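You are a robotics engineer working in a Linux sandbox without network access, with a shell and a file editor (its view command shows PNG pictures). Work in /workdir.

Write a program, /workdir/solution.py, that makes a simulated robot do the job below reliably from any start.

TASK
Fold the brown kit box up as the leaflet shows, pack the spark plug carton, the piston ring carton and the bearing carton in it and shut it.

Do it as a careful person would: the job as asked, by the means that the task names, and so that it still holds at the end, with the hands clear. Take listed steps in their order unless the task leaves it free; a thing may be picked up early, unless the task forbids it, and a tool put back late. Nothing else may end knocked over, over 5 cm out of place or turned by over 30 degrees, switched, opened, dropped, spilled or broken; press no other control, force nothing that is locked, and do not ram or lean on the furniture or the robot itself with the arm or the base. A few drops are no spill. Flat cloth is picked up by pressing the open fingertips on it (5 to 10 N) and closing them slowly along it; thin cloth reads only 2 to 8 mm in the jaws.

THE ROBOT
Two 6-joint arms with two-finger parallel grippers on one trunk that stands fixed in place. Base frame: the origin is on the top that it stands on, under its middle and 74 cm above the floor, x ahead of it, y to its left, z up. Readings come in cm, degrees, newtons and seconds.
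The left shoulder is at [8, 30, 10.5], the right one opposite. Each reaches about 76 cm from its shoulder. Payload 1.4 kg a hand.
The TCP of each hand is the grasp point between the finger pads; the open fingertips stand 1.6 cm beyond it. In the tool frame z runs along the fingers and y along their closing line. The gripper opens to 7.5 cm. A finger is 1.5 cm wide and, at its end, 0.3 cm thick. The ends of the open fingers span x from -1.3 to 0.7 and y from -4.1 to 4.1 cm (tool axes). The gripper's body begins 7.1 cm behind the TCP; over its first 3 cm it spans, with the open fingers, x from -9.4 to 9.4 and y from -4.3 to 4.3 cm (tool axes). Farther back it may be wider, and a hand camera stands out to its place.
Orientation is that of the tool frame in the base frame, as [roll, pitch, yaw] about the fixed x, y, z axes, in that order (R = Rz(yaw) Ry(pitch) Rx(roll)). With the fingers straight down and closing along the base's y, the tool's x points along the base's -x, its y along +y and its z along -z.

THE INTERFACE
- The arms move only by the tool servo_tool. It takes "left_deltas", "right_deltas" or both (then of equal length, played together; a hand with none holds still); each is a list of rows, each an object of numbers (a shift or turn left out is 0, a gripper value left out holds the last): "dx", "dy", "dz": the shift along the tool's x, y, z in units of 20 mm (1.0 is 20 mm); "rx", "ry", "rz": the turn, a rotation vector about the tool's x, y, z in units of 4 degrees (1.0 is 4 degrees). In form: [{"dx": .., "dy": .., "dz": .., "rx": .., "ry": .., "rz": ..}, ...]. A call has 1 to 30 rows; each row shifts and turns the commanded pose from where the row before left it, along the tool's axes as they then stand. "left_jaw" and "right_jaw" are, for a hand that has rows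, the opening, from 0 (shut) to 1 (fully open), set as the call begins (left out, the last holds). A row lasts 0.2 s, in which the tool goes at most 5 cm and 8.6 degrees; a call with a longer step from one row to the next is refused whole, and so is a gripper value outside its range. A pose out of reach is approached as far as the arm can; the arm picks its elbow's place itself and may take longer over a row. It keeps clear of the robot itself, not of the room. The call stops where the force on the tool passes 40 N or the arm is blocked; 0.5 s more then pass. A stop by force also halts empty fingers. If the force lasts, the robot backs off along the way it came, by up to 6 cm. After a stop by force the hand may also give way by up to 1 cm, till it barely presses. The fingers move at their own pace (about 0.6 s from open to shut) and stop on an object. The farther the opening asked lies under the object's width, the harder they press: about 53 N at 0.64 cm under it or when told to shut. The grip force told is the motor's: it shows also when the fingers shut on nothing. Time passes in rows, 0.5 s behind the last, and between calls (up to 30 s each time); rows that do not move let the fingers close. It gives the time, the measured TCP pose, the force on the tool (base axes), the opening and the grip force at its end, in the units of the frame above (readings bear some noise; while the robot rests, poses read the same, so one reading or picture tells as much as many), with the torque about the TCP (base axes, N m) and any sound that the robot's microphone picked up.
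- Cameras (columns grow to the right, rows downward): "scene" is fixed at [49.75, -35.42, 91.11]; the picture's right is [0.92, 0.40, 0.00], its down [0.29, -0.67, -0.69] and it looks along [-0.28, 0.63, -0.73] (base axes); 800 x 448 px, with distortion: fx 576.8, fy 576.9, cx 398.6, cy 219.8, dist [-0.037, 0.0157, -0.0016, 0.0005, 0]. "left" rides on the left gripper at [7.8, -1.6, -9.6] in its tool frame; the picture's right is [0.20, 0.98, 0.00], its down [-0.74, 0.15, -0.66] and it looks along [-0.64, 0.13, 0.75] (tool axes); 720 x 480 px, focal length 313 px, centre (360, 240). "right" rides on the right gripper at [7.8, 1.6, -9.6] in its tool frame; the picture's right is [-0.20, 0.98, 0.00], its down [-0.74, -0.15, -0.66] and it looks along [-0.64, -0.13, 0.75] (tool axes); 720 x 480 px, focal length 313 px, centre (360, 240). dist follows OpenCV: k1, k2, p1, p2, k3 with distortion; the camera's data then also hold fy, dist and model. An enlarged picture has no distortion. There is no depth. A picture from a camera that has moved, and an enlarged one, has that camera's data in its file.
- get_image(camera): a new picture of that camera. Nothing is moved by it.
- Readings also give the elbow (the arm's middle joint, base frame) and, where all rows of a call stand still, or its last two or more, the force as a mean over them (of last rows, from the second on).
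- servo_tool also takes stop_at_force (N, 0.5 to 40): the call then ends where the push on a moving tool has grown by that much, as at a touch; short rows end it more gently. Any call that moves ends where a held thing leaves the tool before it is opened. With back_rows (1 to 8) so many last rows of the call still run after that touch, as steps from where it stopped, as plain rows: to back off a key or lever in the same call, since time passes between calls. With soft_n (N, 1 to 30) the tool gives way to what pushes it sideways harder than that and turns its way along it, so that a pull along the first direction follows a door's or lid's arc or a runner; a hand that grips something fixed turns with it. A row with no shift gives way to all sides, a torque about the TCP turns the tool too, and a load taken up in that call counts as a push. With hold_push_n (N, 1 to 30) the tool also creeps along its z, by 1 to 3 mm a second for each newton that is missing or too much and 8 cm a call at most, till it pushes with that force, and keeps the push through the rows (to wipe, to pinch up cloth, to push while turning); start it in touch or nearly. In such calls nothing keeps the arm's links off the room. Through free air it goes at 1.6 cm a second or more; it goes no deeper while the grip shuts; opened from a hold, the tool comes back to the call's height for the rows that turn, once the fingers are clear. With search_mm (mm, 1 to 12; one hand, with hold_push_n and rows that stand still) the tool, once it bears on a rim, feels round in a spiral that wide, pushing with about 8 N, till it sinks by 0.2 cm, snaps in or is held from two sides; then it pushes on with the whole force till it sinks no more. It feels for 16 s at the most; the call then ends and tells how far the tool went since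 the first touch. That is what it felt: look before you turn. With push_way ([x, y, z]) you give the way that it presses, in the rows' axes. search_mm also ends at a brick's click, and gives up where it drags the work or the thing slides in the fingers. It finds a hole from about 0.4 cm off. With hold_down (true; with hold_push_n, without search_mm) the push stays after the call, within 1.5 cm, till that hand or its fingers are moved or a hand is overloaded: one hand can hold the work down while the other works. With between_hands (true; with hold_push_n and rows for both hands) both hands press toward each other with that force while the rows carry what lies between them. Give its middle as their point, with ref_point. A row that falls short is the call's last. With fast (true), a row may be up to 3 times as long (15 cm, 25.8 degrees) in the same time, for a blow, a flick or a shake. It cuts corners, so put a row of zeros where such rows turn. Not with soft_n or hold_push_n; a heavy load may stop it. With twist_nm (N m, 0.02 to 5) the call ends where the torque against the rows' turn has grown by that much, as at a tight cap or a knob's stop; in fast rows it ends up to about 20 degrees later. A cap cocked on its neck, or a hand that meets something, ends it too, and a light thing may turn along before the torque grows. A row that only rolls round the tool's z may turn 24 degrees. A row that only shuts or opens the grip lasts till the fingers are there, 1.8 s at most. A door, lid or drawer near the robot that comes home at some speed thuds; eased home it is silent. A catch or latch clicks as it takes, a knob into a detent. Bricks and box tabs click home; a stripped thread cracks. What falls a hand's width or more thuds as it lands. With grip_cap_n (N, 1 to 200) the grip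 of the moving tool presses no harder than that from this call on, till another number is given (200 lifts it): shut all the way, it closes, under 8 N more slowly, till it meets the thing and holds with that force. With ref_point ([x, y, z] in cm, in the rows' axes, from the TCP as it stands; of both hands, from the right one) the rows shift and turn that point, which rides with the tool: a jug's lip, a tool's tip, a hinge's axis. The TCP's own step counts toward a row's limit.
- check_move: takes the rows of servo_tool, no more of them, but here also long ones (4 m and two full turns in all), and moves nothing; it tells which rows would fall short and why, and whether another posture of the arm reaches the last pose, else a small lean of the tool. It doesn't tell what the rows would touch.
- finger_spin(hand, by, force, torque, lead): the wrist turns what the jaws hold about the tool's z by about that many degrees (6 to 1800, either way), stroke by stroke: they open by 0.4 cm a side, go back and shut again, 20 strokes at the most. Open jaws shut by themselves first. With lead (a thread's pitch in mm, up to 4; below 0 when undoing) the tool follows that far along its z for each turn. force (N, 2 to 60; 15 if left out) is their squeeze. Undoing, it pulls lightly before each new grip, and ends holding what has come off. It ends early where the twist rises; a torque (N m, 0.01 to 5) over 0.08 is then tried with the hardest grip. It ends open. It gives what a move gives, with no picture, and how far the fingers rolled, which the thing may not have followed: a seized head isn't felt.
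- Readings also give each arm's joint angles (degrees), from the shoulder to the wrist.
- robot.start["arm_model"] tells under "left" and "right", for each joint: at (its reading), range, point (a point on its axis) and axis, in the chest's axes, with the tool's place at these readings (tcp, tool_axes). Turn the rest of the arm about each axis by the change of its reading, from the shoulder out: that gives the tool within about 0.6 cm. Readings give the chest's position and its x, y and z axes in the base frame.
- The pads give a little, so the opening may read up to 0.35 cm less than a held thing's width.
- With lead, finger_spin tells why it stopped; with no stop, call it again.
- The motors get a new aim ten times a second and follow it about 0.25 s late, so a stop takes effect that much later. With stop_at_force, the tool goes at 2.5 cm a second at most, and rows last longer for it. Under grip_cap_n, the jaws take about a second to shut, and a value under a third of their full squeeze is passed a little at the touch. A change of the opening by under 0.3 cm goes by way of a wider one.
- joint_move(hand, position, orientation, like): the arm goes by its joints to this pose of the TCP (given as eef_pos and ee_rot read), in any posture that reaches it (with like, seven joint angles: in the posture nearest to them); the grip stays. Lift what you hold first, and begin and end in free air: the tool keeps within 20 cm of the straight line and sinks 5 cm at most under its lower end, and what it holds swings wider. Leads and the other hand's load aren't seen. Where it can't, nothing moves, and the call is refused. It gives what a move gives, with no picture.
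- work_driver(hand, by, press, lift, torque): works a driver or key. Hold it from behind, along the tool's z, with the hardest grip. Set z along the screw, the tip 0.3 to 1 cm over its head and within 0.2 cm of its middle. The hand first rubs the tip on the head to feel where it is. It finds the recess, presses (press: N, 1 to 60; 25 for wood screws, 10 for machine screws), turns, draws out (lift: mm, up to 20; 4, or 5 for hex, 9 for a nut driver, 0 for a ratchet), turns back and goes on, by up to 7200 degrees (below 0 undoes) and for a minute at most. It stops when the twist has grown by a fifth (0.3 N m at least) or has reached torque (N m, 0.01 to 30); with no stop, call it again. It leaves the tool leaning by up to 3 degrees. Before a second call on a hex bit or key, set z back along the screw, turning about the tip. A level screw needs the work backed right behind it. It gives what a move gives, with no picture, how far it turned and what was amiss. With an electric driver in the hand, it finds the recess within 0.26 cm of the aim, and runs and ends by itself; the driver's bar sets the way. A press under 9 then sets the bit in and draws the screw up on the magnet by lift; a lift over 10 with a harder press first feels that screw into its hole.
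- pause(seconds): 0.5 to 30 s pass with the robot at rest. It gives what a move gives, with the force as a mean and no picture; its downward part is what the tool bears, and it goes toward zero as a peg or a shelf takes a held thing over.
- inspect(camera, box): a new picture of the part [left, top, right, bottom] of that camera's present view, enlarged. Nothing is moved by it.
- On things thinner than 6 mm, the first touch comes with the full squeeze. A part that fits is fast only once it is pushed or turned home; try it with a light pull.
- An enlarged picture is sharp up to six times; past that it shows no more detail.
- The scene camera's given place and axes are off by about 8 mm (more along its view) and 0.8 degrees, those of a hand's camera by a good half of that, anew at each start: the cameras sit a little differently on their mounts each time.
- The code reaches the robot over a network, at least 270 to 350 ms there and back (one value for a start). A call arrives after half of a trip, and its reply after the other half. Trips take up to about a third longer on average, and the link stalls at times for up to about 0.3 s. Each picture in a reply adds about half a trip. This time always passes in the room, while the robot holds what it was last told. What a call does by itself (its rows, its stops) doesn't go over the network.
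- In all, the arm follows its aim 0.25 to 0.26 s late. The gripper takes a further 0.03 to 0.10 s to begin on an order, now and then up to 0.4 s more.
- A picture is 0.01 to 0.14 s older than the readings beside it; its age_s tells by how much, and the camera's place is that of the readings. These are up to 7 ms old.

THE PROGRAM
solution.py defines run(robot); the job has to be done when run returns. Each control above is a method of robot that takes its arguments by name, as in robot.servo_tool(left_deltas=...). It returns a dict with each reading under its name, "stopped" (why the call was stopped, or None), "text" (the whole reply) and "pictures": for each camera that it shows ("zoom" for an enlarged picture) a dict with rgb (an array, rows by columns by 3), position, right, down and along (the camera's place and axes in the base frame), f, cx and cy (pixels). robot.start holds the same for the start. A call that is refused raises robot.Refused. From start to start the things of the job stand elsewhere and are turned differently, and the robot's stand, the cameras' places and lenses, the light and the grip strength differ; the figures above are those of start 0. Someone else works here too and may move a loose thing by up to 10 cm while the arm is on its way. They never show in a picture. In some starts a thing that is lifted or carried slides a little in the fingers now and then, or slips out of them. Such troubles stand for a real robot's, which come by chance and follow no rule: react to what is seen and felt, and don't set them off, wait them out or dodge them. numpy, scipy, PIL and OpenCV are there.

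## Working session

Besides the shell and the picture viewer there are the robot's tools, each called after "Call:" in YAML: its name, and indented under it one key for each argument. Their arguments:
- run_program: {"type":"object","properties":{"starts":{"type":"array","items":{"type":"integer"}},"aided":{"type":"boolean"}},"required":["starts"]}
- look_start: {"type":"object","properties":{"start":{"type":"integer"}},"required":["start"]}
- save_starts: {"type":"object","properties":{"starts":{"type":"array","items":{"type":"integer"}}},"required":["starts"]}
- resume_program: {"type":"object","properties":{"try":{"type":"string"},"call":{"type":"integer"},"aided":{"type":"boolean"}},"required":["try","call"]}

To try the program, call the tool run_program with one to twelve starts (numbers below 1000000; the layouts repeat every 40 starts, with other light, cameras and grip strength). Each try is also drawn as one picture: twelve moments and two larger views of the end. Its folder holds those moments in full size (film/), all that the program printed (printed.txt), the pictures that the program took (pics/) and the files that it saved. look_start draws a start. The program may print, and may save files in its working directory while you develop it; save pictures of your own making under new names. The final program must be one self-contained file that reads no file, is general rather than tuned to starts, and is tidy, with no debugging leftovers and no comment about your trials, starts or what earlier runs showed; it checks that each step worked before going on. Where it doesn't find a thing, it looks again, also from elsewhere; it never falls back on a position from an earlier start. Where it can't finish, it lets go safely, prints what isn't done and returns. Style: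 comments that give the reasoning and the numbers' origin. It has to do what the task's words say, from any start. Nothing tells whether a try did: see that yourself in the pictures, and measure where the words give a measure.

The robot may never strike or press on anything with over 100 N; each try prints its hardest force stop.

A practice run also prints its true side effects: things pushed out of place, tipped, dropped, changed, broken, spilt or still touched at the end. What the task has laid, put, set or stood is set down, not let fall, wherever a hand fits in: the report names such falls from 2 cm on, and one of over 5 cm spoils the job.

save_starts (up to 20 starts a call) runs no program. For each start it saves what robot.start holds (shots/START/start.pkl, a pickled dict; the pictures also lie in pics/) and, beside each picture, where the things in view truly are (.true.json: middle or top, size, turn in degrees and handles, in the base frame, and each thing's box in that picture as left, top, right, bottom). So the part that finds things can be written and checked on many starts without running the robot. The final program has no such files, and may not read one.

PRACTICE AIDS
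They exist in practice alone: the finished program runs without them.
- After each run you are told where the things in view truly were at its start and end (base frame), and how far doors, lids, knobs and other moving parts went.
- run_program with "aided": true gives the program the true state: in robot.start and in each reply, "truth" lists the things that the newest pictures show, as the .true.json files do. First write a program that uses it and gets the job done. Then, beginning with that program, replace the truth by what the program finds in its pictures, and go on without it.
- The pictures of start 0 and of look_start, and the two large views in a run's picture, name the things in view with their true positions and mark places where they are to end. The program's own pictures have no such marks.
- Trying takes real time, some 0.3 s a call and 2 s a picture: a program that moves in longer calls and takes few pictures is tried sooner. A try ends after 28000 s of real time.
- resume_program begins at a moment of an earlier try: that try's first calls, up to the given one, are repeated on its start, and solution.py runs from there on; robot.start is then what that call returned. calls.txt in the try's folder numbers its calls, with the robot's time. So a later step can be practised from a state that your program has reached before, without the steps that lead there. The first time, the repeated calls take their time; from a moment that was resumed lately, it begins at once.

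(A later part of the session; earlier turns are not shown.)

```bash
cd /workdir && cat src/a_arm.py src/b_box.py
```

```text
"""Folds the brown kit box up, packs the three cartons and shuts the lid.

Lengths are in cm, angles in degrees, forces in N. A pose is a 4 x 4 matrix.
"""
import itertools
import re
from collections import Counter, namedtuple
from contextlib import suppress
from functools import cached_property, partial

import cv2
import numpy as np
from scipy import ndimage
from scipy.spatial.transform import Rotation

# ---------------------------------------------------------------- geometry

X, Y, Z = np.eye(3)


def vec(*values):
    return np.array(values, float)


def choices(*lists):
    return list(itertools.product(*lists))


def first(values):
    return values[0]


def rot(axis, angle):
    return cv2.Rodrigues(np.radians(angle) * np.asarray(axis, float))[0]


def pose(axes=np.eye(3), place=(0, 0, 0)):
    T = np.eye(4)
    T[:3, :3], T[:3, 3] = axes, place
    return T


def planar(x, y, yaw):
    return pose(rot(Z, yaw), (x, y, 0))


def place_of(T):
    return vec(T[0, 3], T[1, 3], atan2(T[1, 0], T[0, 0]))


def misplaced(error):
    """The pose for a shift and a rotation vector."""
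    return pose(rot(error[3:], 1), error[:3])


def apply(T, points):
    return np.asarray(points, float) @ T[:3, :3].T + T[:3, 3]


def wrap(angle, period=360):
    return (angle + period / 2) % period - period / 2


def turn_vector(A, B):
    """The turn from pose A to pose B, about A's axes."""
    return Rotation.from_matrix(A[:3, :3].T @ B[:3, :3]).as_rotvec(degrees=True)


def between(A, B, share):
    return pose(A[:3, :3] @ rot(turn_vector(A, B), share), A[:3, 3] + share * (B[:3, 3] - A[:3, 3]))


def sin(angle):
    return np.sin(np.radians(angle))


def cos(angle):
    return np.cos(np.radians(angle))


def atan2(y, x):
    return np.degrees(np.arctan2(y, x))


# ---------------------------------------------------------------- the arms

HANDS = ("left", "right")
SIDE = {"left": 1, "right": -1}
OTHER = {"left": "right", "right": "left"}
TIP = 1.6  # from the TCP to the fingertips
OPEN = 7.5
# The work keeps to this side of x = 44: farther out the bench ends, or the leaflet leans back.
FAR_LIMIT = 44

# Link lengths and joint ranges as robot.start["arm_model"] gives them. Both arms
# are written with the left arm's signs; the third of the seven readings never moves.
UPPER_ARM, FOREARM, FOREARM_KINK, WRIST, HAND_Z, HAND_X = 26.4, 25.23, 13.76, 7.4, 16.6, 4.4
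JOINT_MIN = vec(-148, -88, 2, -88, 2, -118)
JOINT_MAX = vec(173, 118, 175, 88, 178, 118)
# N m per radian: the ratio of the torque readings to the joints' distance from their aim.
STIFFNESS = vec(80, 80, 80, 10, 10, 10)
# How far friction keeps each joint behind its aim in free air.
FRICTION_LAG = vec(0.2, 0.6, 0.4, 0.4, 0.4, 0.25)


def arm_root(hand):
    return vec(6, 30 * SIDE[hand], 10.5)


def joints(T, hand):
    """Joint angles for a TCP pose, or for many. Out of reach, the elbow comes out straight."""
    T = np.asarray(T)
    wrist = T[..., :3, :] @ vec(-HAND_X, 0, -HAND_Z, 1) - arm_root(hand)
    heading = atan2(wrist[..., 1], wrist[..., 0])
    # The parts of the tool's three axes that point away from the root, across that and up.
    ahead, aside, up = np.moveaxis(T[..., :3, :3], (-2, -1), (0, 1))
    out, across = cos(heading) * ahead + sin(heading) * aside, cos(heading) * aside - sin(heading) * ahead
    pitch = atan2(out[2], -up[2])
    swing = atan2(across[2], np.hypot(out[2], up[2]))
    unrolled = -cos(pitch) * out - sin(pitch) * up
    roll = atan2(unrolled[1], unrolled[0])
    far, high = np.hypot(wrist[..., 0], wrist[..., 1]) - 2 - WRIST * sin(pitch), wrist[..., 2] + WRIST * cos(pitch)
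    bend = (far ** 2 + high ** 2 - UPPER_ARM ** 2 - FOREARM ** 2) / (2 * UPPER_ARM * FOREARM)
    bend = np.degrees(np.arccos(np.clip(bend, -1, 1)))
    shoulder = atan2(far, high) - atan2(FOREARM * sin(bend), UPPER_ARM + FOREARM * cos(bend))
    elbow, side = bend + FOREARM_KINK, SIDE[hand]
    return np.stack([-side * heading, shoulder, elbow, 180 - pitch - shoulder - elbow, 90 + side * swing, side * roll], -1)


def link_frames(q, hand):
    """Frames (n, 7, 3, 4) of the root and the six links; mirror images for the right arm."""
    q = np.atleast_2d(q)[:, :, None]
    out, across = cos(q[:, 0]) * X - sin(q[:, 0]) * Y, sin(q[:, 0]) * X + cos(q[:, 0]) * Y

    def tilted(angle):
        return sin(angle) * out + cos(angle) * Z

    upper, fore, last = np.cumsum(q[:, 1:4], 1).transpose(1, 0, 2)
    root = arm_root("left") + 0 * out
    shoulder = root + 2 * out
    elbow = shoulder + UPPER_ARM * tilted(upper)
    knuckle = elbow + FOREARM * tilted(fore - FOREARM_KINK)
    wrist = knuckle + WRIST * tilted(last)
    z = sin(q[:, 4]) * tilted(last) - cos(q[:, 4]) * across
    unrolled = tilted(last + 90)
    x = cos(q[:, 5]) * unrolled - sin(q[:, 5]) * np.cross(z, unrolled)
    links = [(X + 0 * out, Z + 0 * out, root), (out, Z + 0 * out, root),
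             (tilted(upper + 90), tilted(upper), shoulder), (tilted(fore + 90), tilted(fore), elbow),
             (unrolled, tilted(last), knuckle), (unrolled, z, wrist), (x, z, wrist + HAND_Z * z + HAND_X * x)]
    frames = np.stack([np.stack([a, np.cross(c, a), c, p], 2) for a, c, p in links], 1)
    frames[:, :, 1] *= SIDE[hand]
    return frames


def tool_pose(q, hand):
    frame = link_frames(q, hand)[0, 6]
    return pose(frame[:, :3] * (1, SIDE[hand], 1), frame[:, 3])


def sag(q):
    """How far the arm's weight bends the joints beyond their readings; fitted to pictures of the flat blank."""
    lever = sin(q[1:4].sum())
    return vec(0, 0.5 * sin(q[1]), 0.3 * lever, 0.8 * lever, 0.4 * cos(q[4]), 0)


def true_pose(q, errors, hand):
    """The TCP for read joint angles, given the errors of the six joints' zeros and of the root's place."""
    return misplaced(errors[6:12]) @ tool_pose(q + errors[:6] + sag(q), hand)


def reading_for(T, errors, hand):
    q = joints(np.linalg.inv(misplaced(errors[6:12])) @ T, hand) - errors[:6]
    return q - sag(q)


def give(q, hand, force, point):
    """How far the aim must lie beyond the postures q for the soft joints to push with force at a point of the tool."""
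    point = np.c_[np.atleast_2d(point) * (1, SIDE[hand], 1), np.ones(len(q))]
    places = [np.einsum("nij,nj->ni", link_frames(q + nudge, hand)[:, 6], point) for nudge in (0, *0.01 * np.eye(6))]
    torques = np.stack([((place - places[0]) / 100 / np.radians(0.01) * force).sum(1) for place in places[1:]], 1)
    return np.degrees(torques / STIFFNESS)


# Balls (link, x, y, z, radius) that wrap both arms' feet, one arm, its hand and camera, and the pole between the arms.
BALLS = np.array(
    [(0, 0, y, -7, 6) for y in (0, -60)] + [(0, 0, y, -13, 5.5) for y in (7, -7, -53)] + [(0, 0, -60, 0, 7), (1, 1, 0, -1, 5.5)]
    + [(2, 0, 0, z, 4) for z in (0, 5, 10, 15, 20)] + [(2, 0, y, 26.4, 4) for y in (-1.5, 1.5)]
    + [(3, -3, 0, 2, 4)] + [(3, -6, 0, z, 3.2) for z in (6, 10, 14, 18)]
    + [(3, -6, y, 24.5, 3.2) for y in (-1.3, 1.3)]
    + [(4, 0, 0, 2, 3.2), (4, -4, 0, 3.5, 3), (4, -7, 0, 7.4, 3.2), (4, -4, 0, 7.4, 3.2)]
    + [(5, 0, 0, 0, 3.3), (5, 0, 0, 3, 3.2), (6, -4.4, 0, -11, 3.4)]
    + [(6, x, y, -8.6, 2.3) for x in (-7.5, -4, -0.5) for y in (-2.3, 2.3)]
    + [(6, 8.5, -2, -11, 2.6), (6, 4, -1, -12, 1.5)]
    + [(6, -2.5, y, -5.5, 2.2) for y in (-4, 4)] + [(6, 0, 0, 0, 1)]
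    + [(0, -6, -30, z - 10.5, 4.5 if z < 9 else 2.5) for z in range(0, 50, 4)], float)
BALL_LINK, BALL_RADIUS = BALLS[:, 0].astype(int), BALLS[:, 4]
BULKY = (BALL_LINK > 2) & ((BALL_LINK < 6) | (BALLS[:, 3] < -6))  # from the forearm to the fingers' roots
OWN_PAIRS = np.nonzero((BALL_LINK[:, None] >= 5) & (BALL_LINK <= 2) | (BALL_LINK[:, None] >= 2) & (BALLS[:, 2] < -20))


def ball_centres(q, hand):
    return np.einsum("nkij,kj->nki", link_frames(q, hand)[:, BALL_LINK], np.c_[BALLS[:, 1:4], np.ones(len(BALLS))])


def own_room(q, hand, only_aimed=False):
    """For each posture the least room, in cm, to the joints' stops (4 degrees count 1), to full stretch,
    to the robot itself and, if the arm really gets there, to what stands round the work."""
    q = np.atleast_2d(q)
    bend = q[:, 2] - FOREARM_KINK
    slack = UPPER_ARM + FOREARM - np.hypot(UPPER_ARM + FOREARM * cos(bend), FOREARM * sin(bend))
    room = np.minimum(np.minimum(q - JOINT_MIN, JOINT_MAX - q).min(1) / 4, slack)
    fit = room > 0
    centres, (i, j) = ball_centres(q[fit], hand), OWN_PAIRS
    own = np.linalg.norm(centres[:, i] - centres[:, j], axis=2) - BALL_RADIUS[i] - BALL_RADIUS[j]
    beyond = FAR_LIMIT + 3.5 + 0.6 * centres[..., 2] - centres[..., 0] - BALL_RADIUS
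    above = 5 * (centres[..., 2] - BALL_RADIUS + 1)[:, BULKY]  # heights are known much better than the rest
    room[fit] = np.minimum(room[fit], (own if only_aimed else np.c_[own, beyond, above]).min(1))
    return room


def arms_gap(q):
    """The gap between the two arms, less 1 cm for their corners; q gives each one posture, or one for every moment."""
    moving = BALL_LINK > 1
    left, right = (ball_centres(q[hand], hand)[:, moving] for hand in HANDS)
    radius = BALL_RADIUS[moving]
    return (np.linalg.norm(left[:, :, None] - right[:, None], axis=3) - radius[:, None] - radius).min((1, 2)) - 1


def wrist_gap(q, hand, points):
    """For each posture the gap between the wrist, with the gripper's body and the camera, and its own set of points."""
    wrist = BULKY & (BALL_LINK > 3)
    distances = np.linalg.norm(ball_centres(q, hand)[:, None, wrist] - points[:, :, None], axis=3)
    return (distances - BALL_RADIUS[wrist]).min((1, 2), initial=9)


def finger_room(T, opening, points):
    """How far the nearest point lies outside the fingers: wedges, straight toward the camera and slanted away from it."""
    x, y, z = apply(np.linalg.inv(T), points).T
    back, outside = TIP - z, abs(y) - opening / 2
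    return np.max([-back, x - 0.7, -0.7 * (x + 0.6 + 0.9 * back), -outside, outside - 0.3 - 0.25 * back], 0).min()


# ---------------------------------------------------------------- the things

# Measured on rectified pictures of the flat blank. Its frame stands under the middle of
# the floor, with y from the front wall to the lid. The creases lie in the card's mid-plane.
CARD = 0.3
HALF_WIDTH, HALF_DEPTH, WALL = 9.15, 6.9, 5.31


def both_halves(half):
    return half + [(-x, y) for x, y in reversed(half)]


def blank_panels():
    """name: (parent, middle of the crease, heading from the crease into the panel, outline)."""
    panels = {
        "floor": (None, (0, 0), 0, both_halves([(9.15, -6.9), (9.15, 6.9)])),
        "front wall": ("floor", (0, -6.9), -90, both_halves([(9.25, -12.21), (9.25, -6.9)])),
        "wall top": ("front wall", (0, -12.21), -90, both_halves([(8.85, -12.88), (8.85, -12.21)])),
        "inner wall": ("wall top", (0, -12.88), -90, both_halves([(8.55, -17.95), (8.82, -12.88)])),
        "back wall": ("floor", (0, 6.9), 90, both_halves([(9.15, 6.9), (9.15, 12.22)])),
        "lid": ("back wall", (0, 12.22), 90, both_halves([(8.68, 12.22), (8.68, 25.02)])),
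        "lid flap": ("lid", (0, 25.02), 90, both_halves([(8.2, 25.02), (7.05, 29.5)])),
    }
    wall = vec((9.15, -6.57), (14.46, -6.57), (14.46, 6.57), (9.15, 6.57))
    ear = vec((9.4, 6.57), (14.3, 6.57), (14.3, 10.55), (13.25, 12.55), (9.4, 12.55))
    wing = vec((8.7, 12.9), (10.3, 13.7), (11.7, 15.2), (13.2, 17.8), (13.2, 22.55), (8.7, 24.3))
    for side, s in (("left", -1), ("right", 1)):
        panels[f"{side} side"] = ("floor", (9.15 * s, 0), 90 - 90 * s, (wall * (s, 1))[::s])
        panels[f"{side} lid wing"] = ("lid", (8.68 * s, 20.2), 90 - 90 * s, (wing * (s, 1))[::s])
        for end, e in (("front", -1), ("back", 1)):
            panels[f"{side} {end} ear"] = (f"{side} side", (11.85 * s, 6.57 * e), 90 * e, (ear * (s, e))[::s * e])
    return panels


PANELS = blank_panels()
FOLDS = list(PANELS)[1:]
FRONT, BACK = ("front wall", "wall top", "inner wall"), ("back wall", "lid", "lid flap")
# A crease's frame: x into the unfolded panel, y along the crease, z to the inside of the box.
CREASES = {name: pose(rot(Z, heading), (*middle, CARD / 2)) for name, (_, middle, heading, _) in PANELS.items()}
WIDTHS = {name: max((outline - vec(*middle)) @ vec(cos(heading), sin(heading)))
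          for name, (_, middle, heading, outline) in PANELS.items()}


def swung_by(names):
    """For each panel, whether it moves when one of these creases is folded."""
    swung = {None: False}
    for name, (parent, *_) in PANELS.items():
        swung[name] = name in names or swung[parent]
    return np.array([swung[name] for name in PANELS])


def within(outline, points, margin=0):
    along = np.roll(outline, -1, 0) - outline
    outward = along[:, ::-1] * (1, -1) / np.linalg.norm(along, axis=1)[:, None]
    return (points @ outward.T < (outline * outward).sum(1) + margin).all(-1)


def edge_samples():
    """Points every 5 mm round each panel: the panel's number, the point, the way out and the crease there, or 0."""
    samples = []
    for number, (*_, outline) in enumerate(PANELS.values()):
        for start, end in zip(outline, np.roll(outline, -1, 0)):
            length = np.linalg.norm(end - start)
            outward = (end - start)[::-1] * (1, -1) / length
            for point in np.linspace(start, end, int(2 * length) + 1)[1:-1]:
                on_tab = point[1] < -17.9 and 3.1 < abs(point[0]) < 7
                crease = [max(number, other) for other, panel in enumerate(PANELS.values())
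                          if within(panel[3], point + 0.05 * outward)]
                if not on_tab:
                    samples.append((number, (*point, CARD / 2, 1), (*outward, 0, 0), sum(crease)))
    return map(np.array, zip(*samples))


EDGE_PANEL, EDGE_POINT, EDGE_OUTWARD, EDGE_CREASE = edge_samples()


class Box:
    """Where the box stands (x, y, heading) and how far each crease is folded."""
    colour, level, period = "brown", CARD, 360

    def __init__(self, place, angles=None):
        self.place = vec(*place)
        self.angles = {**dict.fromkeys(FOLDS, 0.0), **(angles or {})}
        self.frame = planar(*place)

    @cached_property
    def panels(self):
        """For each panel the pose that takes the points of the flat blank to where they are now."""
        panels = {"floor": self.frame}
        for name in FOLDS:
            fold = CREASES[name] @ pose(rot(-Y, self.angles[name])) @ np.linalg.inv(CREASES[name])
            panels[name] = panels[PANELS[name][0]] @ fold
        return panels

    def crease(self, name):
        return self.panels[PANELS[name][0]] @ CREASES[name]

    def at(self, place):
        return Box(place, self.angles)

    def folded(self, angles):
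        return Box(self.place, {**self.angles, **angles})

    def pieces(self, names=PANELS):
        return [apply(self.panels[name], np.insert(PANELS[name][3], 2, CARD / 2, 1)) for name in names]

    def standing(self, but=()):
        """Points along the edges that stand off the bench, but for those that move with the named creases."""
        points = self.edge_points()[(EDGE_CREASE == 0) & ~swung_by(but)[EDGE_PANEL]]
        return points[points[:, 2] > 1.5][::4]

    def edge_points(self, panel=EDGE_PANEL, points=EDGE_POINT):
        return np.einsum("nij,nj->ni", vec(*self.panels.values())[panel, :3], points)


class Block:
    """The tray or a carton; foot is the height that it lies at."""
    period = 90  # the turn after which it looks much the same

    def __init__(self, colour, size, place=(26, 0, 0), foot=0.3):
        self.colour, self.size, self.place, self.foot = colour, vec(*size), vec(*place), foot
        self.frame, self.level = planar(*place), foot + size[2] / 2

    def at(self, place):
        return Block(self.colour, self.size, place, self.foot)

    def pieces(self, count=2):
        steps = np.linspace(-0.5, 0.5, count)
        return [apply(self.frame, choices(steps, steps, (0, 1)) * self.size + self.foot * Z)]

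    def distance(self, points):
        return (abs(apply(np.linalg.inv(self.frame), points)) - self.size / 2)[..., :2].max(-1)


TRAY = Block("black", (13, 25, 1), foot=0)
CARTONS = {"spark plug carton": Block("yellow", (8.6, 2.2, 2.2)),
           "piston ring carton": Block("blue", (5.6, 5.6, 1.7)),
           "bearing carton": Block("green", (4.4, 3.4, 2))}
```

```bash
cd /workdir && cat src/c_rig.py
```

```text
# ---------------------------------------------------------------- moving


class Trouble(Exception):
    """A move that did not go as planned; the step may be tried again."""


def wrist_terms(T, hand):
    """Bearing, distance and height of the fingertips from the arm's root; the wrist's pitch, swing and roll."""
    q, tip = joints(T, hand), apply(T, TIP * Z) - arm_root(hand) * (1, 1, 0)
    return vec(-SIDE[hand] * atan2(tip[1], tip[0]), np.hypot(*tip[:2]), tip[2], 180 - q[1:4].sum(), q[4], q[5])


def from_wrist_terms(terms, hand):
    """The pose for wrist_terms. High up the wrist cannot point down, so the fingers tip outward as needed."""
    bearing, distance, height, pitch, swing, roll = terms
    for pitch in pitch + np.arange(0, 90, 2):
        frames = link_frames(vec(0, 0, 90, 90 - pitch, swing, roll), "left")[0]
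        aside = (frames[6] @ vec(0, 0, TIP, 1) - frames[5, :, 3])[1]
        heading = bearing + np.degrees(np.arcsin(np.clip(aside / distance, -1, 1)))
        axes = tool_pose(vec(heading, 0, 90, 90 - pitch, swing, roll), hand)[:3, :3]
        tip = arm_root(hand) * (1, 1, 0) + vec(distance * cos(bearing), -SIDE[hand] * distance * sin(bearing), height)
        T = pose(axes, tip - TIP * axes[:, 2])
        if joints(T, hand)[3] < JOINT_MAX[3] - 6:
            break
    return T


def parked(hand):
    return from_wrist_terms(vec(-10, 28, 15, 10, 90, 0), hand)


def row_shares(A, B, opening, step, turn):
    """The shares of the way from A to B at which its rows end. The fingertips go down to the bench
    at 2 cm a second; at 5 the bump alone can pass the 40 N that stop a move."""
    shares = np.linspace(0, 1, 41)
    start, end = (apply(T, TIP * Z)[2] - abs(T[2, 1]) * opening / 2 for T in (A, B))
    landing = -np.diff(np.clip(start + shares * (end - start), -0.7, 1.4)) / 0.4
    plain = max(np.linalg.norm((B - A)[:3, 3]) / step, np.linalg.norm(turn_vector(A, B)) / turn, 0.1)
    rows = np.cumsum([0, *np.maximum(plain * np.diff(shares), landing)])
    return np.interp(np.linspace(0, rows[-1], int(rows[-1]) + 2)[1:], rows, shares)


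def detours():
    """Bulges for a way in wrist terms, the smallest first."""
    bulges = np.random.default_rng(0).uniform((-45, -10, 0, -25, -30, -40), (20, 14, 10, 30, 30, 40), (60, 6))
    return bulges * np.linspace(0, 1, 60)[:, None] ** 0.5


class Arms:
    """Moves the hands through true poses: it allows for the arms' errors and the joints' friction."""

    def __init__(self, robot):
        self.robot, self.reply = robot, robot.start
        self.errors = {hand: np.zeros(12) for hand in HANDS}
        self.aim = {hand: self.read_joints(hand) for hand in HANDS}
        self.sent = {hand: tool_pose(self.aim[hand], hand) for hand in HANDS}
        self.lead = {hand: np.zeros(6) for hand in HANDS}
        self.shut = dict.fromkeys(HANDS, False)
        self.heard = ""
        self.safe_height = 9

    def read_joints(self, hand):
        axes = Rotation.from_euler("xyz", self.reply[hand + "_ee_rot"], degrees=True).as_matrix()
        return joints(pose(axes, self.reply[hand + "_eef_pos"]), hand)

    def posture(self, hand):
        return joints(self.pose(hand), hand)

    def pose(self, hand):
        return true_pose(self.read_joints(hand), self.errors[hand], hand)

    def aimed(self, hand):
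        return true_pose(self.aim[hand], self.errors[hand], hand)

    def opening(self, hand):
        return self.reply[hand + "_opening"]

    def height(self, hand):
        return apply(self.pose(hand), TIP * Z)[2]

    def move(self, hand, way=(), jaw=None, grip=None, step=3.0, turn=7.0, still=0):
        """Leads a hand through a list of poses, by step cm and turn degrees a row at most.
        Jaw is the opening in cm, set as the move begins."""
        way, path = [self.aimed(hand), *(way or [self.aimed(hand)])], []
        for A, B in zip(way, way[1:]):
            path += [between(A, B, share) for share in row_shares(A, B, self.opening(hand), step, turn)]
        path += path[-1:] * still
        orders = {"grip_cap_n": grip} if grip else {}
        if jaw is not None:
            # Jaws that let go open wider than what they hold, also if that is thicker than expected.
            least = self.opening(hand) + 1 if jaw and self.shut[hand] else 0
            orders[hand + "_jaw"], self.shut[hand] = float(min(max(jaw, least) / OPEN, 1)), not jaw
        while path:
            self.reply = self.robot.servo_tool(**orders, **{hand + "_deltas": [self.row(hand, T) for T in path[:30]]})
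            self.heard += self.reply["text"]
            stopped = self.reply["stopped"] or "out of reach" in self.reply["text"] and "a pose was out of reach"
            path = path[self.carry_on(stopped, OTHER[hand]) if stopped else 30:]

    def carry_on(self, stopped, resting):
        """Any stop lets both hands go slack where they are. Card that folds in the jaws can pass for a thing
        that left them; then the resting hand takes up its load again and the move goes on. Gives the rows done."""
        aim = self.aimed(resting)
        for hand in HANDS:
            self.aim[hand], self.lead[hand] = self.read_joints(hand), np.zeros(6)
            self.sent[hand] = tool_pose(self.aim[hand], hand)
        if "left the tool" not in stopped:
            raise Trouble(stopped)
        self.move(resting, [aim])
        row = re.search(r"row (\d+)", stopped)
        return int(row[1]) - 1 if row else 30

    def row(self, hand, T):
        """The next row toward T. Each joint's aim leads by its friction lag, the way it last went."""
        q = reading_for(T, self.errors[hand], hand)
        change = np.clip(2 * (q - self.aim[hand]), -FRICTION_LAG, FRICTION_LAG)
        limit = np.maximum(FRICTION_LAG, abs(self.lead[hand]) - abs(q - self.aim[hand]) / 30)
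        self.lead[hand] = np.clip(self.lead[hand] + change, -limit, limit)
        self.aim[hand], last = q, self.sent[hand]
        goal = tool_pose(q + self.lead[hand], hand)
        shift, turn = last[:3, :3].T @ (goal - last)[:3, 3], turn_vector(last, goal)
        # A row may go 5 cm and 8.6 degrees; what is over is made up in the next.
        shift, turn = shift / max(1, np.linalg.norm(shift) / 4.9), turn / max(1, np.linalg.norm(turn) / 8.5)
        self.sent[hand] = last @ pose(rot(turn, 1), shift)
        return dict(zip(("dx", "dy", "dz", "rx", "ry", "rz"), map(float, (*shift / 2, *turn / 4))))

    def settle(self, hand):
        """Friction varies, and leaves the fingers some 3 mm off. This leads each joint on by what it lacks."""
        for attempt in range(2):
            if np.linalg.norm((self.aimed(hand) - self.pose(hand))[:3, 3]) < 0.15:
                return
            miss, lead = self.aim[hand] - self.read_joints(hand), self.lead[hand]
            needed = np.sign(miss) * np.clip((lead + miss) * np.sign(miss), 0.7 * FRICTION_LAG, 1.5)
            self.lead[hand] = np.where(abs(miss) > 0.08, needed, lead)
            self.move(hand)

    def route(self, hand, goal):
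        """A way to goal, or to over it, with the fingertips at a safe height, and its room to the robot and the other arm."""
        start, end = wrist_terms(self.aimed(hand), hand), wrist_terms(goal, hand)
        other = self.posture(OTHER[hand])
        best = (-np.inf, None)
        for bulge in detours():
            count = 3 + int(max((abs(end - start) + 3 * abs(bulge)) * (2, 3, 1, 1, 1, 1))) // 18
            way = []
            for share in np.linspace(0, 1, count):
                terms = start + share * (end - start)
                terms[2] = max(terms[2], self.safe_height)
                way.append(from_wrist_terms(terms + sin(180 * share) * bulge, hand))
            q = np.array([joints(T, hand) for T in way])
            rooms = np.minimum(own_room(q, hand), arms_gap({hand: q, OTHER[hand]: other}))
            # No way can have more room than its ends.
            room = rooms.min() + max(0, 1.5 - min(rooms[[0, -1]]))
            if room > best[0] + 0.2:
                best = (room, way)
            if room > 1.4:
                break
        return best[1], best[0]

    def travel(self, hand, goal, jaw=None):
        way, room = self.route(hand, goal)
        if room < 0:
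            raise Trouble(f"the {hand} hand has no free way")
        self.move(hand, way, jaw, step=4.5, turn=8)

    def park(self, hand):
        if abs(joints(parked(hand), hand) - self.posture(hand)).max() > 5:
            self.travel(hand, parked(hand))

    def back_off(self):
        """Opens the jaws a little and draws each low hand out along its fingers, or else straight up."""
        for hand in HANDS:
            T, opening = self.pose(hand), max(3, self.opening(hand) + 1)
            for way in (Z - 4 * T[:3, 2], 5 * Z) if self.height(hand) < self.safe_height else ():
                goal = pose(place=way) @ T
                with suppress(Trouble):
                    self.move(hand, [goal], opening, step=0.8)
                    break
```

```bash
cd /workdir && cat src/e_fold.py
```

```text
# ---------------------------------------------------------------- hand movements at the box

DOWN = np.diag([-1.0, 1, -1])
Aim = namedtuple("Aim", "pose force point")
Step = namedtuple("Step", "hand aims jaw grip step still exact", defaults=(None, None, 2.0, 0, False))


class Hold:
    """A hand in a frame: fingers down, closing along its x, the camera toward one end of its y (flip),
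    tipped toward -y by tilt. A lean is toward +x."""

    def __init__(self, frame, flip, tilt=0):
        self.frame, self.flip, self.tilt = frame, flip, tilt

    def at(self, x, y, z, lean=0, finger=0, push=(0, 0, 0)):
        """Puts the point of the tips' line that lies finger cm from its middle at (x, y, z)."""
        axes = rot(Y, lean) @ rot(X, self.tilt) @ rot(Z, -90 * self.flip) @ DOWN
        # The tips are 1.2 cm wide, and a tipped hand leads with a corner.
        point = vec(-0.6 * self.flip * np.sign(self.tilt), finger * self.flip, TIP)
        return Aim(self.frame @ pose(axes, vec(x, y, z) - axes @ point), self.frame[:3, :3] @ push, point)

    def along(self, angle, radius, y=0, **rest):
        """The fingers along a panel that is folded by angle, their tips radius from its crease."""
        return self.at(radius * cos(angle), y, radius * sin(angle), 90 - angle, **rest)


def postures(aims, frames, hand):
    """Joint aims (frames, aims, 6) for aims that are given in each of these frames."""
    poses, forces, points = map(np.array, zip(*aims))
    frames = np.array(frames)
    q = joints(frames[:, None] @ poses, hand)
    loaded = forces.any(1)
    if loaded.any():
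        forces = np.einsum("fij,aj->fai", frames[:, :3, :3], forces[loaded])
        q[:, loaded] += give(q[:, loaded].reshape(-1, 6), hand, forces.reshape(-1, 3),
                             np.tile(points[loaded], (len(frames), 1))).reshape(len(frames), -1, 6)
    return q


def script_room(script, frames, card=np.zeros((0, 3))):
    """The least room that the arms have in a list of steps, for each frame it could be played in.
    A hand that pushes is checked both where it is and where it is aimed."""
    frames, room = np.array(frames), np.full(len(frames), 9.0)
    held = {hand: np.tile(joints(parked(hand), hand), (2, len(frames), 1)) for hand in HANDS}
    for hand, aims, *_ in script:
        aims = aims[:-1:3] + aims[-1:]
        for loaded in (0, 1):
            fit = room > 0
            if not aims or not fit.any():
                continue
            q = postures([aim._replace(force=aim.force * loaded) for aim in aims], frames[fit], hand)
            held[hand][loaded, fit], q = q[:, -1], q.reshape(-1, 6)
            other = held[OTHER[hand]][loaded, fit].repeat(len(aims), 0)
            gaps = np.minimum(own_room(q, hand, loaded), arms_gap({hand: q, OTHER[hand]: other}))
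            if loaded:
                # The robot takes itself for blocked when it trails its aim by 15 cm.
                places = frames[fit, None, :3] @ vec(*(aim.pose[:, 3:] for aim in aims))
                gaps = np.minimum(gaps, 15 - np.linalg.norm(link_frames(q, hand)[:, 6, :, 3] - places.reshape(-1, 3), axis=1))
            else:
                # Card gives way, and the balls are some 5 mm too large: a touch counts as just enough room.
                points = (card @ frames[fit, :3, :3].transpose(0, 2, 1) + frames[fit, None, :3, 3]).repeat(len(aims), 0)
                gaps = np.minimum(gaps, 1.8 + 1.5 * wrist_gap(q, hand, points))
            room[fit] = np.minimum(room[fit], gaps.reshape(fit.sum(), -1).min(1))
    return room


def moved(aim, by, force=None):
    return Aim(by @ aim.pose, by[:3, :3] @ aim.force if force is None else force, aim.point)


def chain(*parts):
    """Where a run of panels ends in a crease's frame; each is given by its length and its angle to the bench."""
    return sum(length * vec(cos(angle), 0, sin(angle)) for length, angle in parts)


def pinch_up(box, hand, flip, tilt, y, name):
    hold, press = Hold(box.crease(name), flip, tilt), 28
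    x = -1.5
    width = WIDTHS[name] * cos(box.angles[name]) - x - 0.2

    def pressed(opening):
        return hold.at(x, y, 0.05, 3, -opening / 2, -press * Z)._replace(point=vec(0, -0.2 * opening * flip, TIP))

    return [Step(hand, [hold.at(x, y, 3.5, 3, -OPEN / 2)], jaw=OPEN),
            Step(hand, [hold.at(x, y, 0.2, 3, -OPEN / 2), pressed(OPEN)], step=1, still=1),
            Step(hand, [pressed(width)], jaw=0, grip=15, still=6),
            Step(hand, [hold.at(x, y, 0.05, -lean, -width / 2, -press * Z) for lean in range(0, 41, 8)], step=1),
            Step(hand, [hold.at(x, y, 0.2, -30, -OPEN / 2)], jaw=OPEN, still=1),
            Step(hand, [hold.at(x, y, 4, -15, -OPEN / 2)])]


def scoop(box, hand, flip, tilt, y, name):
    hold, opening, lean = Hold(CREASES[name], flip, tilt), 3.0, 36
    edge, _, high = apply(np.linalg.inv(CREASES[name]) @ box.panels[name] @ CREASES[name], WIDTHS[name] * X)
    depth = min(2.8, high / cos(lean))
    x, z = edge - depth * sin(lean) - 0.5, high - depth * cos(lean) - 0.1
    return [Step(hand, [hold.at(edge + 1.2, y, max(4, high + 1), lean, opening / 2)], jaw=opening),
            Step(hand, [hold.at(edge + 1.2, y, z, lean, opening / 2), hold.at(x, y, z, lean, opening / 2)], step=1.5),
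            Step(hand, [hold.at(x - 0.5, y, z + 0.5, lean)], jaw=0, grip=35, step=0.4, still=3)]


def grip_wall(box, hand, flip, tilt, y, name):
    hold, angle = Hold(box.crease(name), flip, tilt), box.angles[name]
    return [Step(hand, [hold.along(angle, WIDTHS[name] + 2.5, y)], jaw=3.5),
            Step(hand, [hold.along(angle + 3, 2.3, y)]),
            Step(hand, [], jaw=0, grip=45, still=3)]


def crease_over(box, hand, flip, tilt, y, name, top):
    hold, angle, width = Hold(box.crease(name), flip, tilt), box.angles[name], WIDTHS[name]
    taking, rest = (scoop if angle < 45 else grip_wall)(box, hand, flip, tilt, y, name), 0.68 * top - 17
    return taking + [
        Step(hand, [hold.along(a, 2.3, y, push=vec(1, 0, min(0, 80 - a) / 12))
                    for a in np.linspace(max(54, angle), top, 10)], still=24),
        Step(hand, [hold.along(a, 2.5, y) for a in np.linspace(top, rest + 20, 5)]),
        Step(hand, [hold.along(rest + 8, 3, y)], jaw=4, still=1),
        Step(hand, [hold.along(rest + 2, width + 2.5, y)])]


def set_wall(box, hand, flip, tilt, y, name, angle):
    hold = Hold(box.crease(name), flip, tilt)
    return grip_wall(box, hand, flip, tilt, y, name) + [
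        Step(hand, [hold.along(angle, 2.3, y, push=-3 * Z)], still=2),
        Step(hand, [hold.along(angle, 2.3, y)], jaw=3.5, still=1),
        Step(hand, [hold.along(angle, 8, y)])]


def pin(hand, y, flip, heading, lean):
    """Three steps: over a point of the box's middle line, down on it with 21 N, and up again. The hand leans
    toward a heading, away from the other. Its fingers widen to one side, so their tips stand to the other."""
    hold = Hold(planar(0, y, heading), flip)
    over, touch, press = (hold.at(0, 1.6 * flip, z, lean, push=-force * Z) for z, force in ((8, 0), (0.6, 0), (0.3, 21)))
    return [Step(hand, [over], jaw=0.5, step=3), Step(hand, [touch, press], step=1.5), Step(hand, [touch, over], step=3)]


def wipe_ear(box, hand, flip, lean, name, top):
    s, e = np.sign(PANELS[name][1])
    side = box.angles[PANELS[name][0]]
    hold, radius, opening = Hold(np.eye(4), e, -42 * e), 4.2, 4.5

    def at(angle, z=0, force=0):
        x = HALF_WIDTH - radius * sin(angle) + (0.3 + 3 * cos(side)) * max(cos(angle), 0)
        z += np.interp(angle, (-5, 50, 110), (1.1, 1.9, 1.4)) + radius * cos(side) * max(sin(angle), 0)
        return hold.at(s * x, e * (HALF_DEPTH + radius * cos(angle)), z, s * np.interp(angle, (50, 100), (8, 0)),
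                       s * opening / 2, force * vec(-s * cos(angle), -e * sin(angle), 0))

    start = min(box.angles[name], 60) - 24
    *down, up = pin(OTHER[hand], 14 if e < 0 else -9.5, flip, -90 * e, lean)
    return down + [
        Step(hand, [at(start, 6.5)], jaw=opening),
        Step(hand, [at(start)], exact=True),
        Step(hand, [at(a, force=1 + a / 80) for a in np.linspace(start + 20, top, 10)], step=1.5, still=16),
        Step(hand, [at(110), at(80), at(65), at(65, 6)]), up]


def lead_front(box, hand, flip, tilt):
    """Takes the inner wall and leads the front wall up by it, to 75 degrees; it then rests at about 45."""
    hold = Hold(CREASES["front wall"], flip, tilt)
    *down, up = pin(OTHER[hand], 4, -flip, 90, 42)

    def at(wall, curl, force=0, along=2.9):
        place = chain((WALL, wall), (WIDTHS["wall top"], wall + curl / 4), (along, wall + curl))
        return hold.at(*place, 90 - wall - curl, push=force * vec(-1, 0, -0.3))

    return down + scoop(box, hand, flip, tilt, 0, "inner wall") + [
        Step(hand, [at(*angles, 5) for angles in np.linspace((5, 50), (75, 25), 7)], still=12),
        Step(hand, [at(56, 25, 3), at(40, 25)]),
        Step(hand, [], jaw=3.5, still=1),
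        Step(hand, [at(42, 25, along=7.5)]), up]


def crease_top(box, hand, flip, tilt, y):
    """The wall top is too narrow to fold by itself, so the jaws clamp it together with the inner wall, their tips
    at its crease. They turn to 138 degrees, pressing the front wall down; the crease then rests at about 60."""
    hold, wall = Hold(CREASES["front wall"], flip, tilt), box.angles["front wall"]
    inner = sum(box.angles[name] for name in FRONT)
    start = max(wall + 8, inner - 17)

    def at(wall, angle, force=0, out=0):
        return hold.at(*chain((WALL + 0.05, wall), (out, inner)) + y * Y, 90 - angle, push=-force * Z)

    return [Step(hand, [at(wall, inner, out=7.5)], jaw=3.5),
            Step(hand, [at(wall, start, out=1), at(wall - 2, start)], step=1.5, exact=True),
            Step(hand, [], jaw=0, grip=200, still=3),
            Step(hand, [at(*each) for each in np.linspace((wall - 4, start + 12, 2), (8, 138, 8.6), 7)], still=18),
            Step(hand, [at(20, 136, 4), at(34, 132, 2), at(28, 98)]),
            Step(hand, [], jaw=3, still=1),
            Step(hand, [hold.at(3, y, 9.5, -10)])]


def roll_front(box, hand, flip, tilt):
    hold, push = Hold(CREASES["front wall"], flip, tilt), 9
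    *down, up = pin(OTHER[hand], 4.3, -flip, 90, 53)

    def at(lean, opening, radius=3.6, wall=90, push=push, weight=2):
        return hold.at(*chain((radius, wall), (0.2, wall - 90)), lean, opening / 2, chain((push, wall + 90), (weight, -90)))

    def before(x, z, lean=56):
        return hold.at(x, 0, z, lean, OPEN / 2)

    return down + [
        Step(hand, [before(9, 9, 20), before(11, 5)], jaw=OPEN),
        Step(hand, [before(8, 1.5), before(5, 0.6), before(3.4, 0.6)]),
        Step(hand, [at(56, OPEN, wall=wall, push=push * wall / 90) for wall in range(30, 91, 15)], step=1.5),
        Step(hand, [at(38, 5)], jaw=5, grip=40, step=1),
        Step(hand, [at(20, 3.4)], jaw=3.4, step=1),
        Step(hand, [at(5, 3.4, 3.1, weight=3), at(0, 3.4, 1, weight=6)], step=1),
        Step(hand, [at(0, 1, 1, push=push / 2, weight=0)], jaw=0, grip=200, step=1, still=3),
        Step(hand, [hold.at(-0.3, 0, 2.6)], jaw=3, still=2),
        Step(hand, [hold.at(-0.3, 0, 8.5)]), up]


LID = WIDTHS["lid"]
RAISED = {"back wall": 90, "lid": 58}


def behind_lid(flip, tilt, wall, lid, along=9.5, off=0.3, force=2, inward=0):
    angle = wall + lid
    return Hold(CREASES["back wall"], flip, tilt).at(
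        *chain((WALL, wall), (along, angle), (off, angle - 90)), np.clip(195 - angle, 42, 62),
        push=chain((force, angle + 90), (inward, 180)))


def before_flap(y, z, force=0):
    return Hold(np.eye(4), -1, 45).at(0, y - 0.95, z - 0.74, push=force * Y)


def flap_edge(box):
    return apply(box.panels["lid flap"], (0, 29.5, 0))[1:]


def raise_lid(box, hand, flip, tilt, front_flip, front_tilt):
    hold, other, at = Hold(CREASES["back wall"], flip, tilt), OTHER[hand], partial(behind_lid, flip, tilt)
    wall, lid, flap = (box.angles[name] for name in ("back wall", "lid", "lid flap"))

    def on_front(y, z, push=(0, 0, 0)):
        return Hold(pose(rot(Z, 90)), front_flip, front_tilt).at(y, 0, z, -60, push=push)

    def under_flap(wall, force=0):
        bend = wall * 13 / 12
        return hold.at(*chain((WALL, wall), (LID, bend), (1.4, bend + flap), (0.3, bend + flap - 90)),
                       min(62, 48 + wall / 2), push=chain((force, wall + 90), (-2.5 * force, wall)))

    steps = []
    if wall + lid < 125:
        steps += [Step(other, [on_front(-5.2, 9)], jaw=0),
                  Step(other, [on_front(-5.2, 6), on_front(-5.2, 5.7, (2, 0, -14))], step=1.5, still=1)]
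    release = [Step(other, [on_front(-5.2, 6.2), on_front(-11, 7.5)])] if steps else []
    if wall < 15:
        steps += [Step(hand, [hold.at(23, 0, 7, 48), moved(under_flap(wall), planar(0, 2.5, 0))], jaw=0),
                  Step(hand, [under_flap(wall)] + [under_flap(angle, 1.4) for angle in np.linspace(wall, 80, 8)], still=8),
                  Step(hand, [under_flap(45, 0.7), under_flap(24, 0.3), at(18, 0, 15.5, 0, 0)])]
        wall = 15
    start, (y, z) = at(wall, lid, 11, 2.8, 0), flap_edge(box.folded(RAISED))
    return steps + [
        Step(hand, [moved(start, planar(0, 5, 0)), start], jaw=0),
        Step(hand, [at(*each) for each in np.linspace((wall, lid, 11), (90, min(lid + 9, 60), 9.5), 5)]
             + [at(91, angle) for angle in (20, 32, 42) if angle > lid + 9]),
        *release,
        Step(hand, [at(90, 60)], step=1, still=1),
        Step(other, [before_flap(y - 4, z - 1)], jaw=4)]


def tuck_flap(box, hand):
    y, z = flap_edge(box) - (0, 1)
    return [Step(hand, [before_flap(y - 4, z), before_flap(y - 1.2, z)], exact=True),
            Step(hand, [before_flap(y, z), before_flap(y / 2 - 2.4, z / 4 + 5.25, 2.5), before_flap(-4.6, 7, 4)], step=1)]


def press_home(hand, flip, tilt):
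    at = partial(behind_lid, flip, tilt)
    return [Step(hand, [at(85, 80, force=7, inward=2)], step=1),
            Step(OTHER[hand], [before_flap(-9, 7.5)]),
            Step(hand, [at(90, 92, force=8)], step=1, still=14),
            Step(hand, [at(90, 90, off=1, force=0), at(90, 90, off=8, force=0)])]


def shut_lid(box, hand, flip, tilt, *front):
    return raise_lid(box, hand, flip, tilt, *front) + tuck_flap(box.folded(RAISED), OTHER[hand]) + press_home(hand, flip, tilt)


def slide(gripping, frames):
    """Takes hold of a thing in three steps and slides it through these frames, against 1 to 2 N of friction."""
    over, onto, grip = gripping
    hand, held = onto.hand, onto.aims[-1]
    ways = headings(np.array(frames)[:, :3] @ held.pose[:, 3])
    return [step._replace(aims=[moved(aim, frames[0]) for aim in step.aims]) for step in gripping] + [
        Step(hand, [moved(held, frame, 1.5 * way) for frame, way in zip(frames, ways)], step=2.5, still=1),
        Step(hand, [moved(held, frames[-1], 0 * Z)], jaw=3, still=1),
        Step(hand, [moved(over.aims[0], frames[-1])])]


def slide_box(box, hand, flip, tilt, name, frames):
    return slide(grip_wall(box, hand, flip, tilt, 0, name), frames)


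def slide_tray(hand, flip, tilt, spot, frames):
    """The rim stands only 6 mm over the tray's floor, so the inner fingertip rests on that as the jaws shut."""
    hold = Hold(planar(*spot), flip, tilt)
    return slide([Step(hand, [hold.at(0, 0, 4)], jaw=3.2),
                  Step(hand, [hold.at(0, 0, 0.35, push=-4 * Z)], step=1.2),
                  Step(hand, [], jaw=0, grip=200, still=3)], frames)


def headings(points):
    ways = np.gradient(points, axis=0)
    return ways / np.hypot(np.linalg.norm(ways, axis=1), 0.3)[:, None]


def drag(hand, flip, tilt, spot, frames):
    """Slides the flat blank through these frames under the open fingertips. They hold on it with a friction of
    about 1, and it on the bench with about 0.5. They stand abreast, so that the pull lifts neither."""
    press, ways = 18, headings(frames[:, :3] @ vec(*spot, 0, 1))
    x, y, _ = np.einsum("fij,fi->j", frames[:, :3, :3], ways)
    hold = Hold(planar(*spot, atan2(y, x) + 90), flip, tilt)
    over, touch, down = (hold.at(0, 0, z, push=-force * Z) for z, force in ((4, 0), (CARD, 0), (CARD, press)))
    return [Step(hand, [moved(over, frames[0])], jaw=OPEN),
            Step(hand, [moved(aim, frames[0]) for aim in (touch, down)]),
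            Step(hand, [moved(down, frame, press * (0.5 * way - Z)) for frame, way in zip(frames, ways)], step=2.5, still=2),
            Step(hand, [moved(aim, frames[-1]) for aim in (touch, over)])]


def shove(hand, flip, frames):
    """Pushes the shut box along by its front wall; two fingertips wide apart keep it from turning."""
    hold = Hold(np.eye(4), flip, 35 - 10 * flip)
    aims = [hold.at(0, -11, 8), hold.at(0, -11, 2), hold.at(0, -8.1, 2)]
    return [Step(hand, [moved(aim, frames[0]) for aim in aims], jaw=OPEN),
            Step(hand, [moved(aims[2], frame) for frame in frames] + [moved(aim, frames[-1]) for aim in aims[::-1]], step=1.5)]


def take(hand, hold, opening):
    """The fingertips go to 3 mm over the tray's floor."""
    return [Step(hand, [hold.at(0, 0, 6.5)], jaw=OPEN, exact=True),
            Step(hand, [hold.at(0, 0, 3.2)], jaw=opening, exact=True),
            Step(hand, [hold.at(0, 0, 0.7)], step=1.2, exact=True),
            Step(hand, [], jaw=0, grip=25, still=5),
            Step(hand, [hold.at(0, 0, 7.5)], step=1.5)]


def lay(hand, hold, opening):
    """The carton is eased down till the soft arm leans on it a little; only then do the jaws open."""
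    return [Step(hand, [hold.at(0, 0, 7.5), hold.at(0, 0, 3.4)], exact=True),
            Step(hand, [hold.at(0, 0, 0.35)], step=0.8, still=1),
            Step(hand, [], jaw=opening, still=2),
            Step(hand, [hold.at(0, 0, 7.5)], step=1.5)]
```

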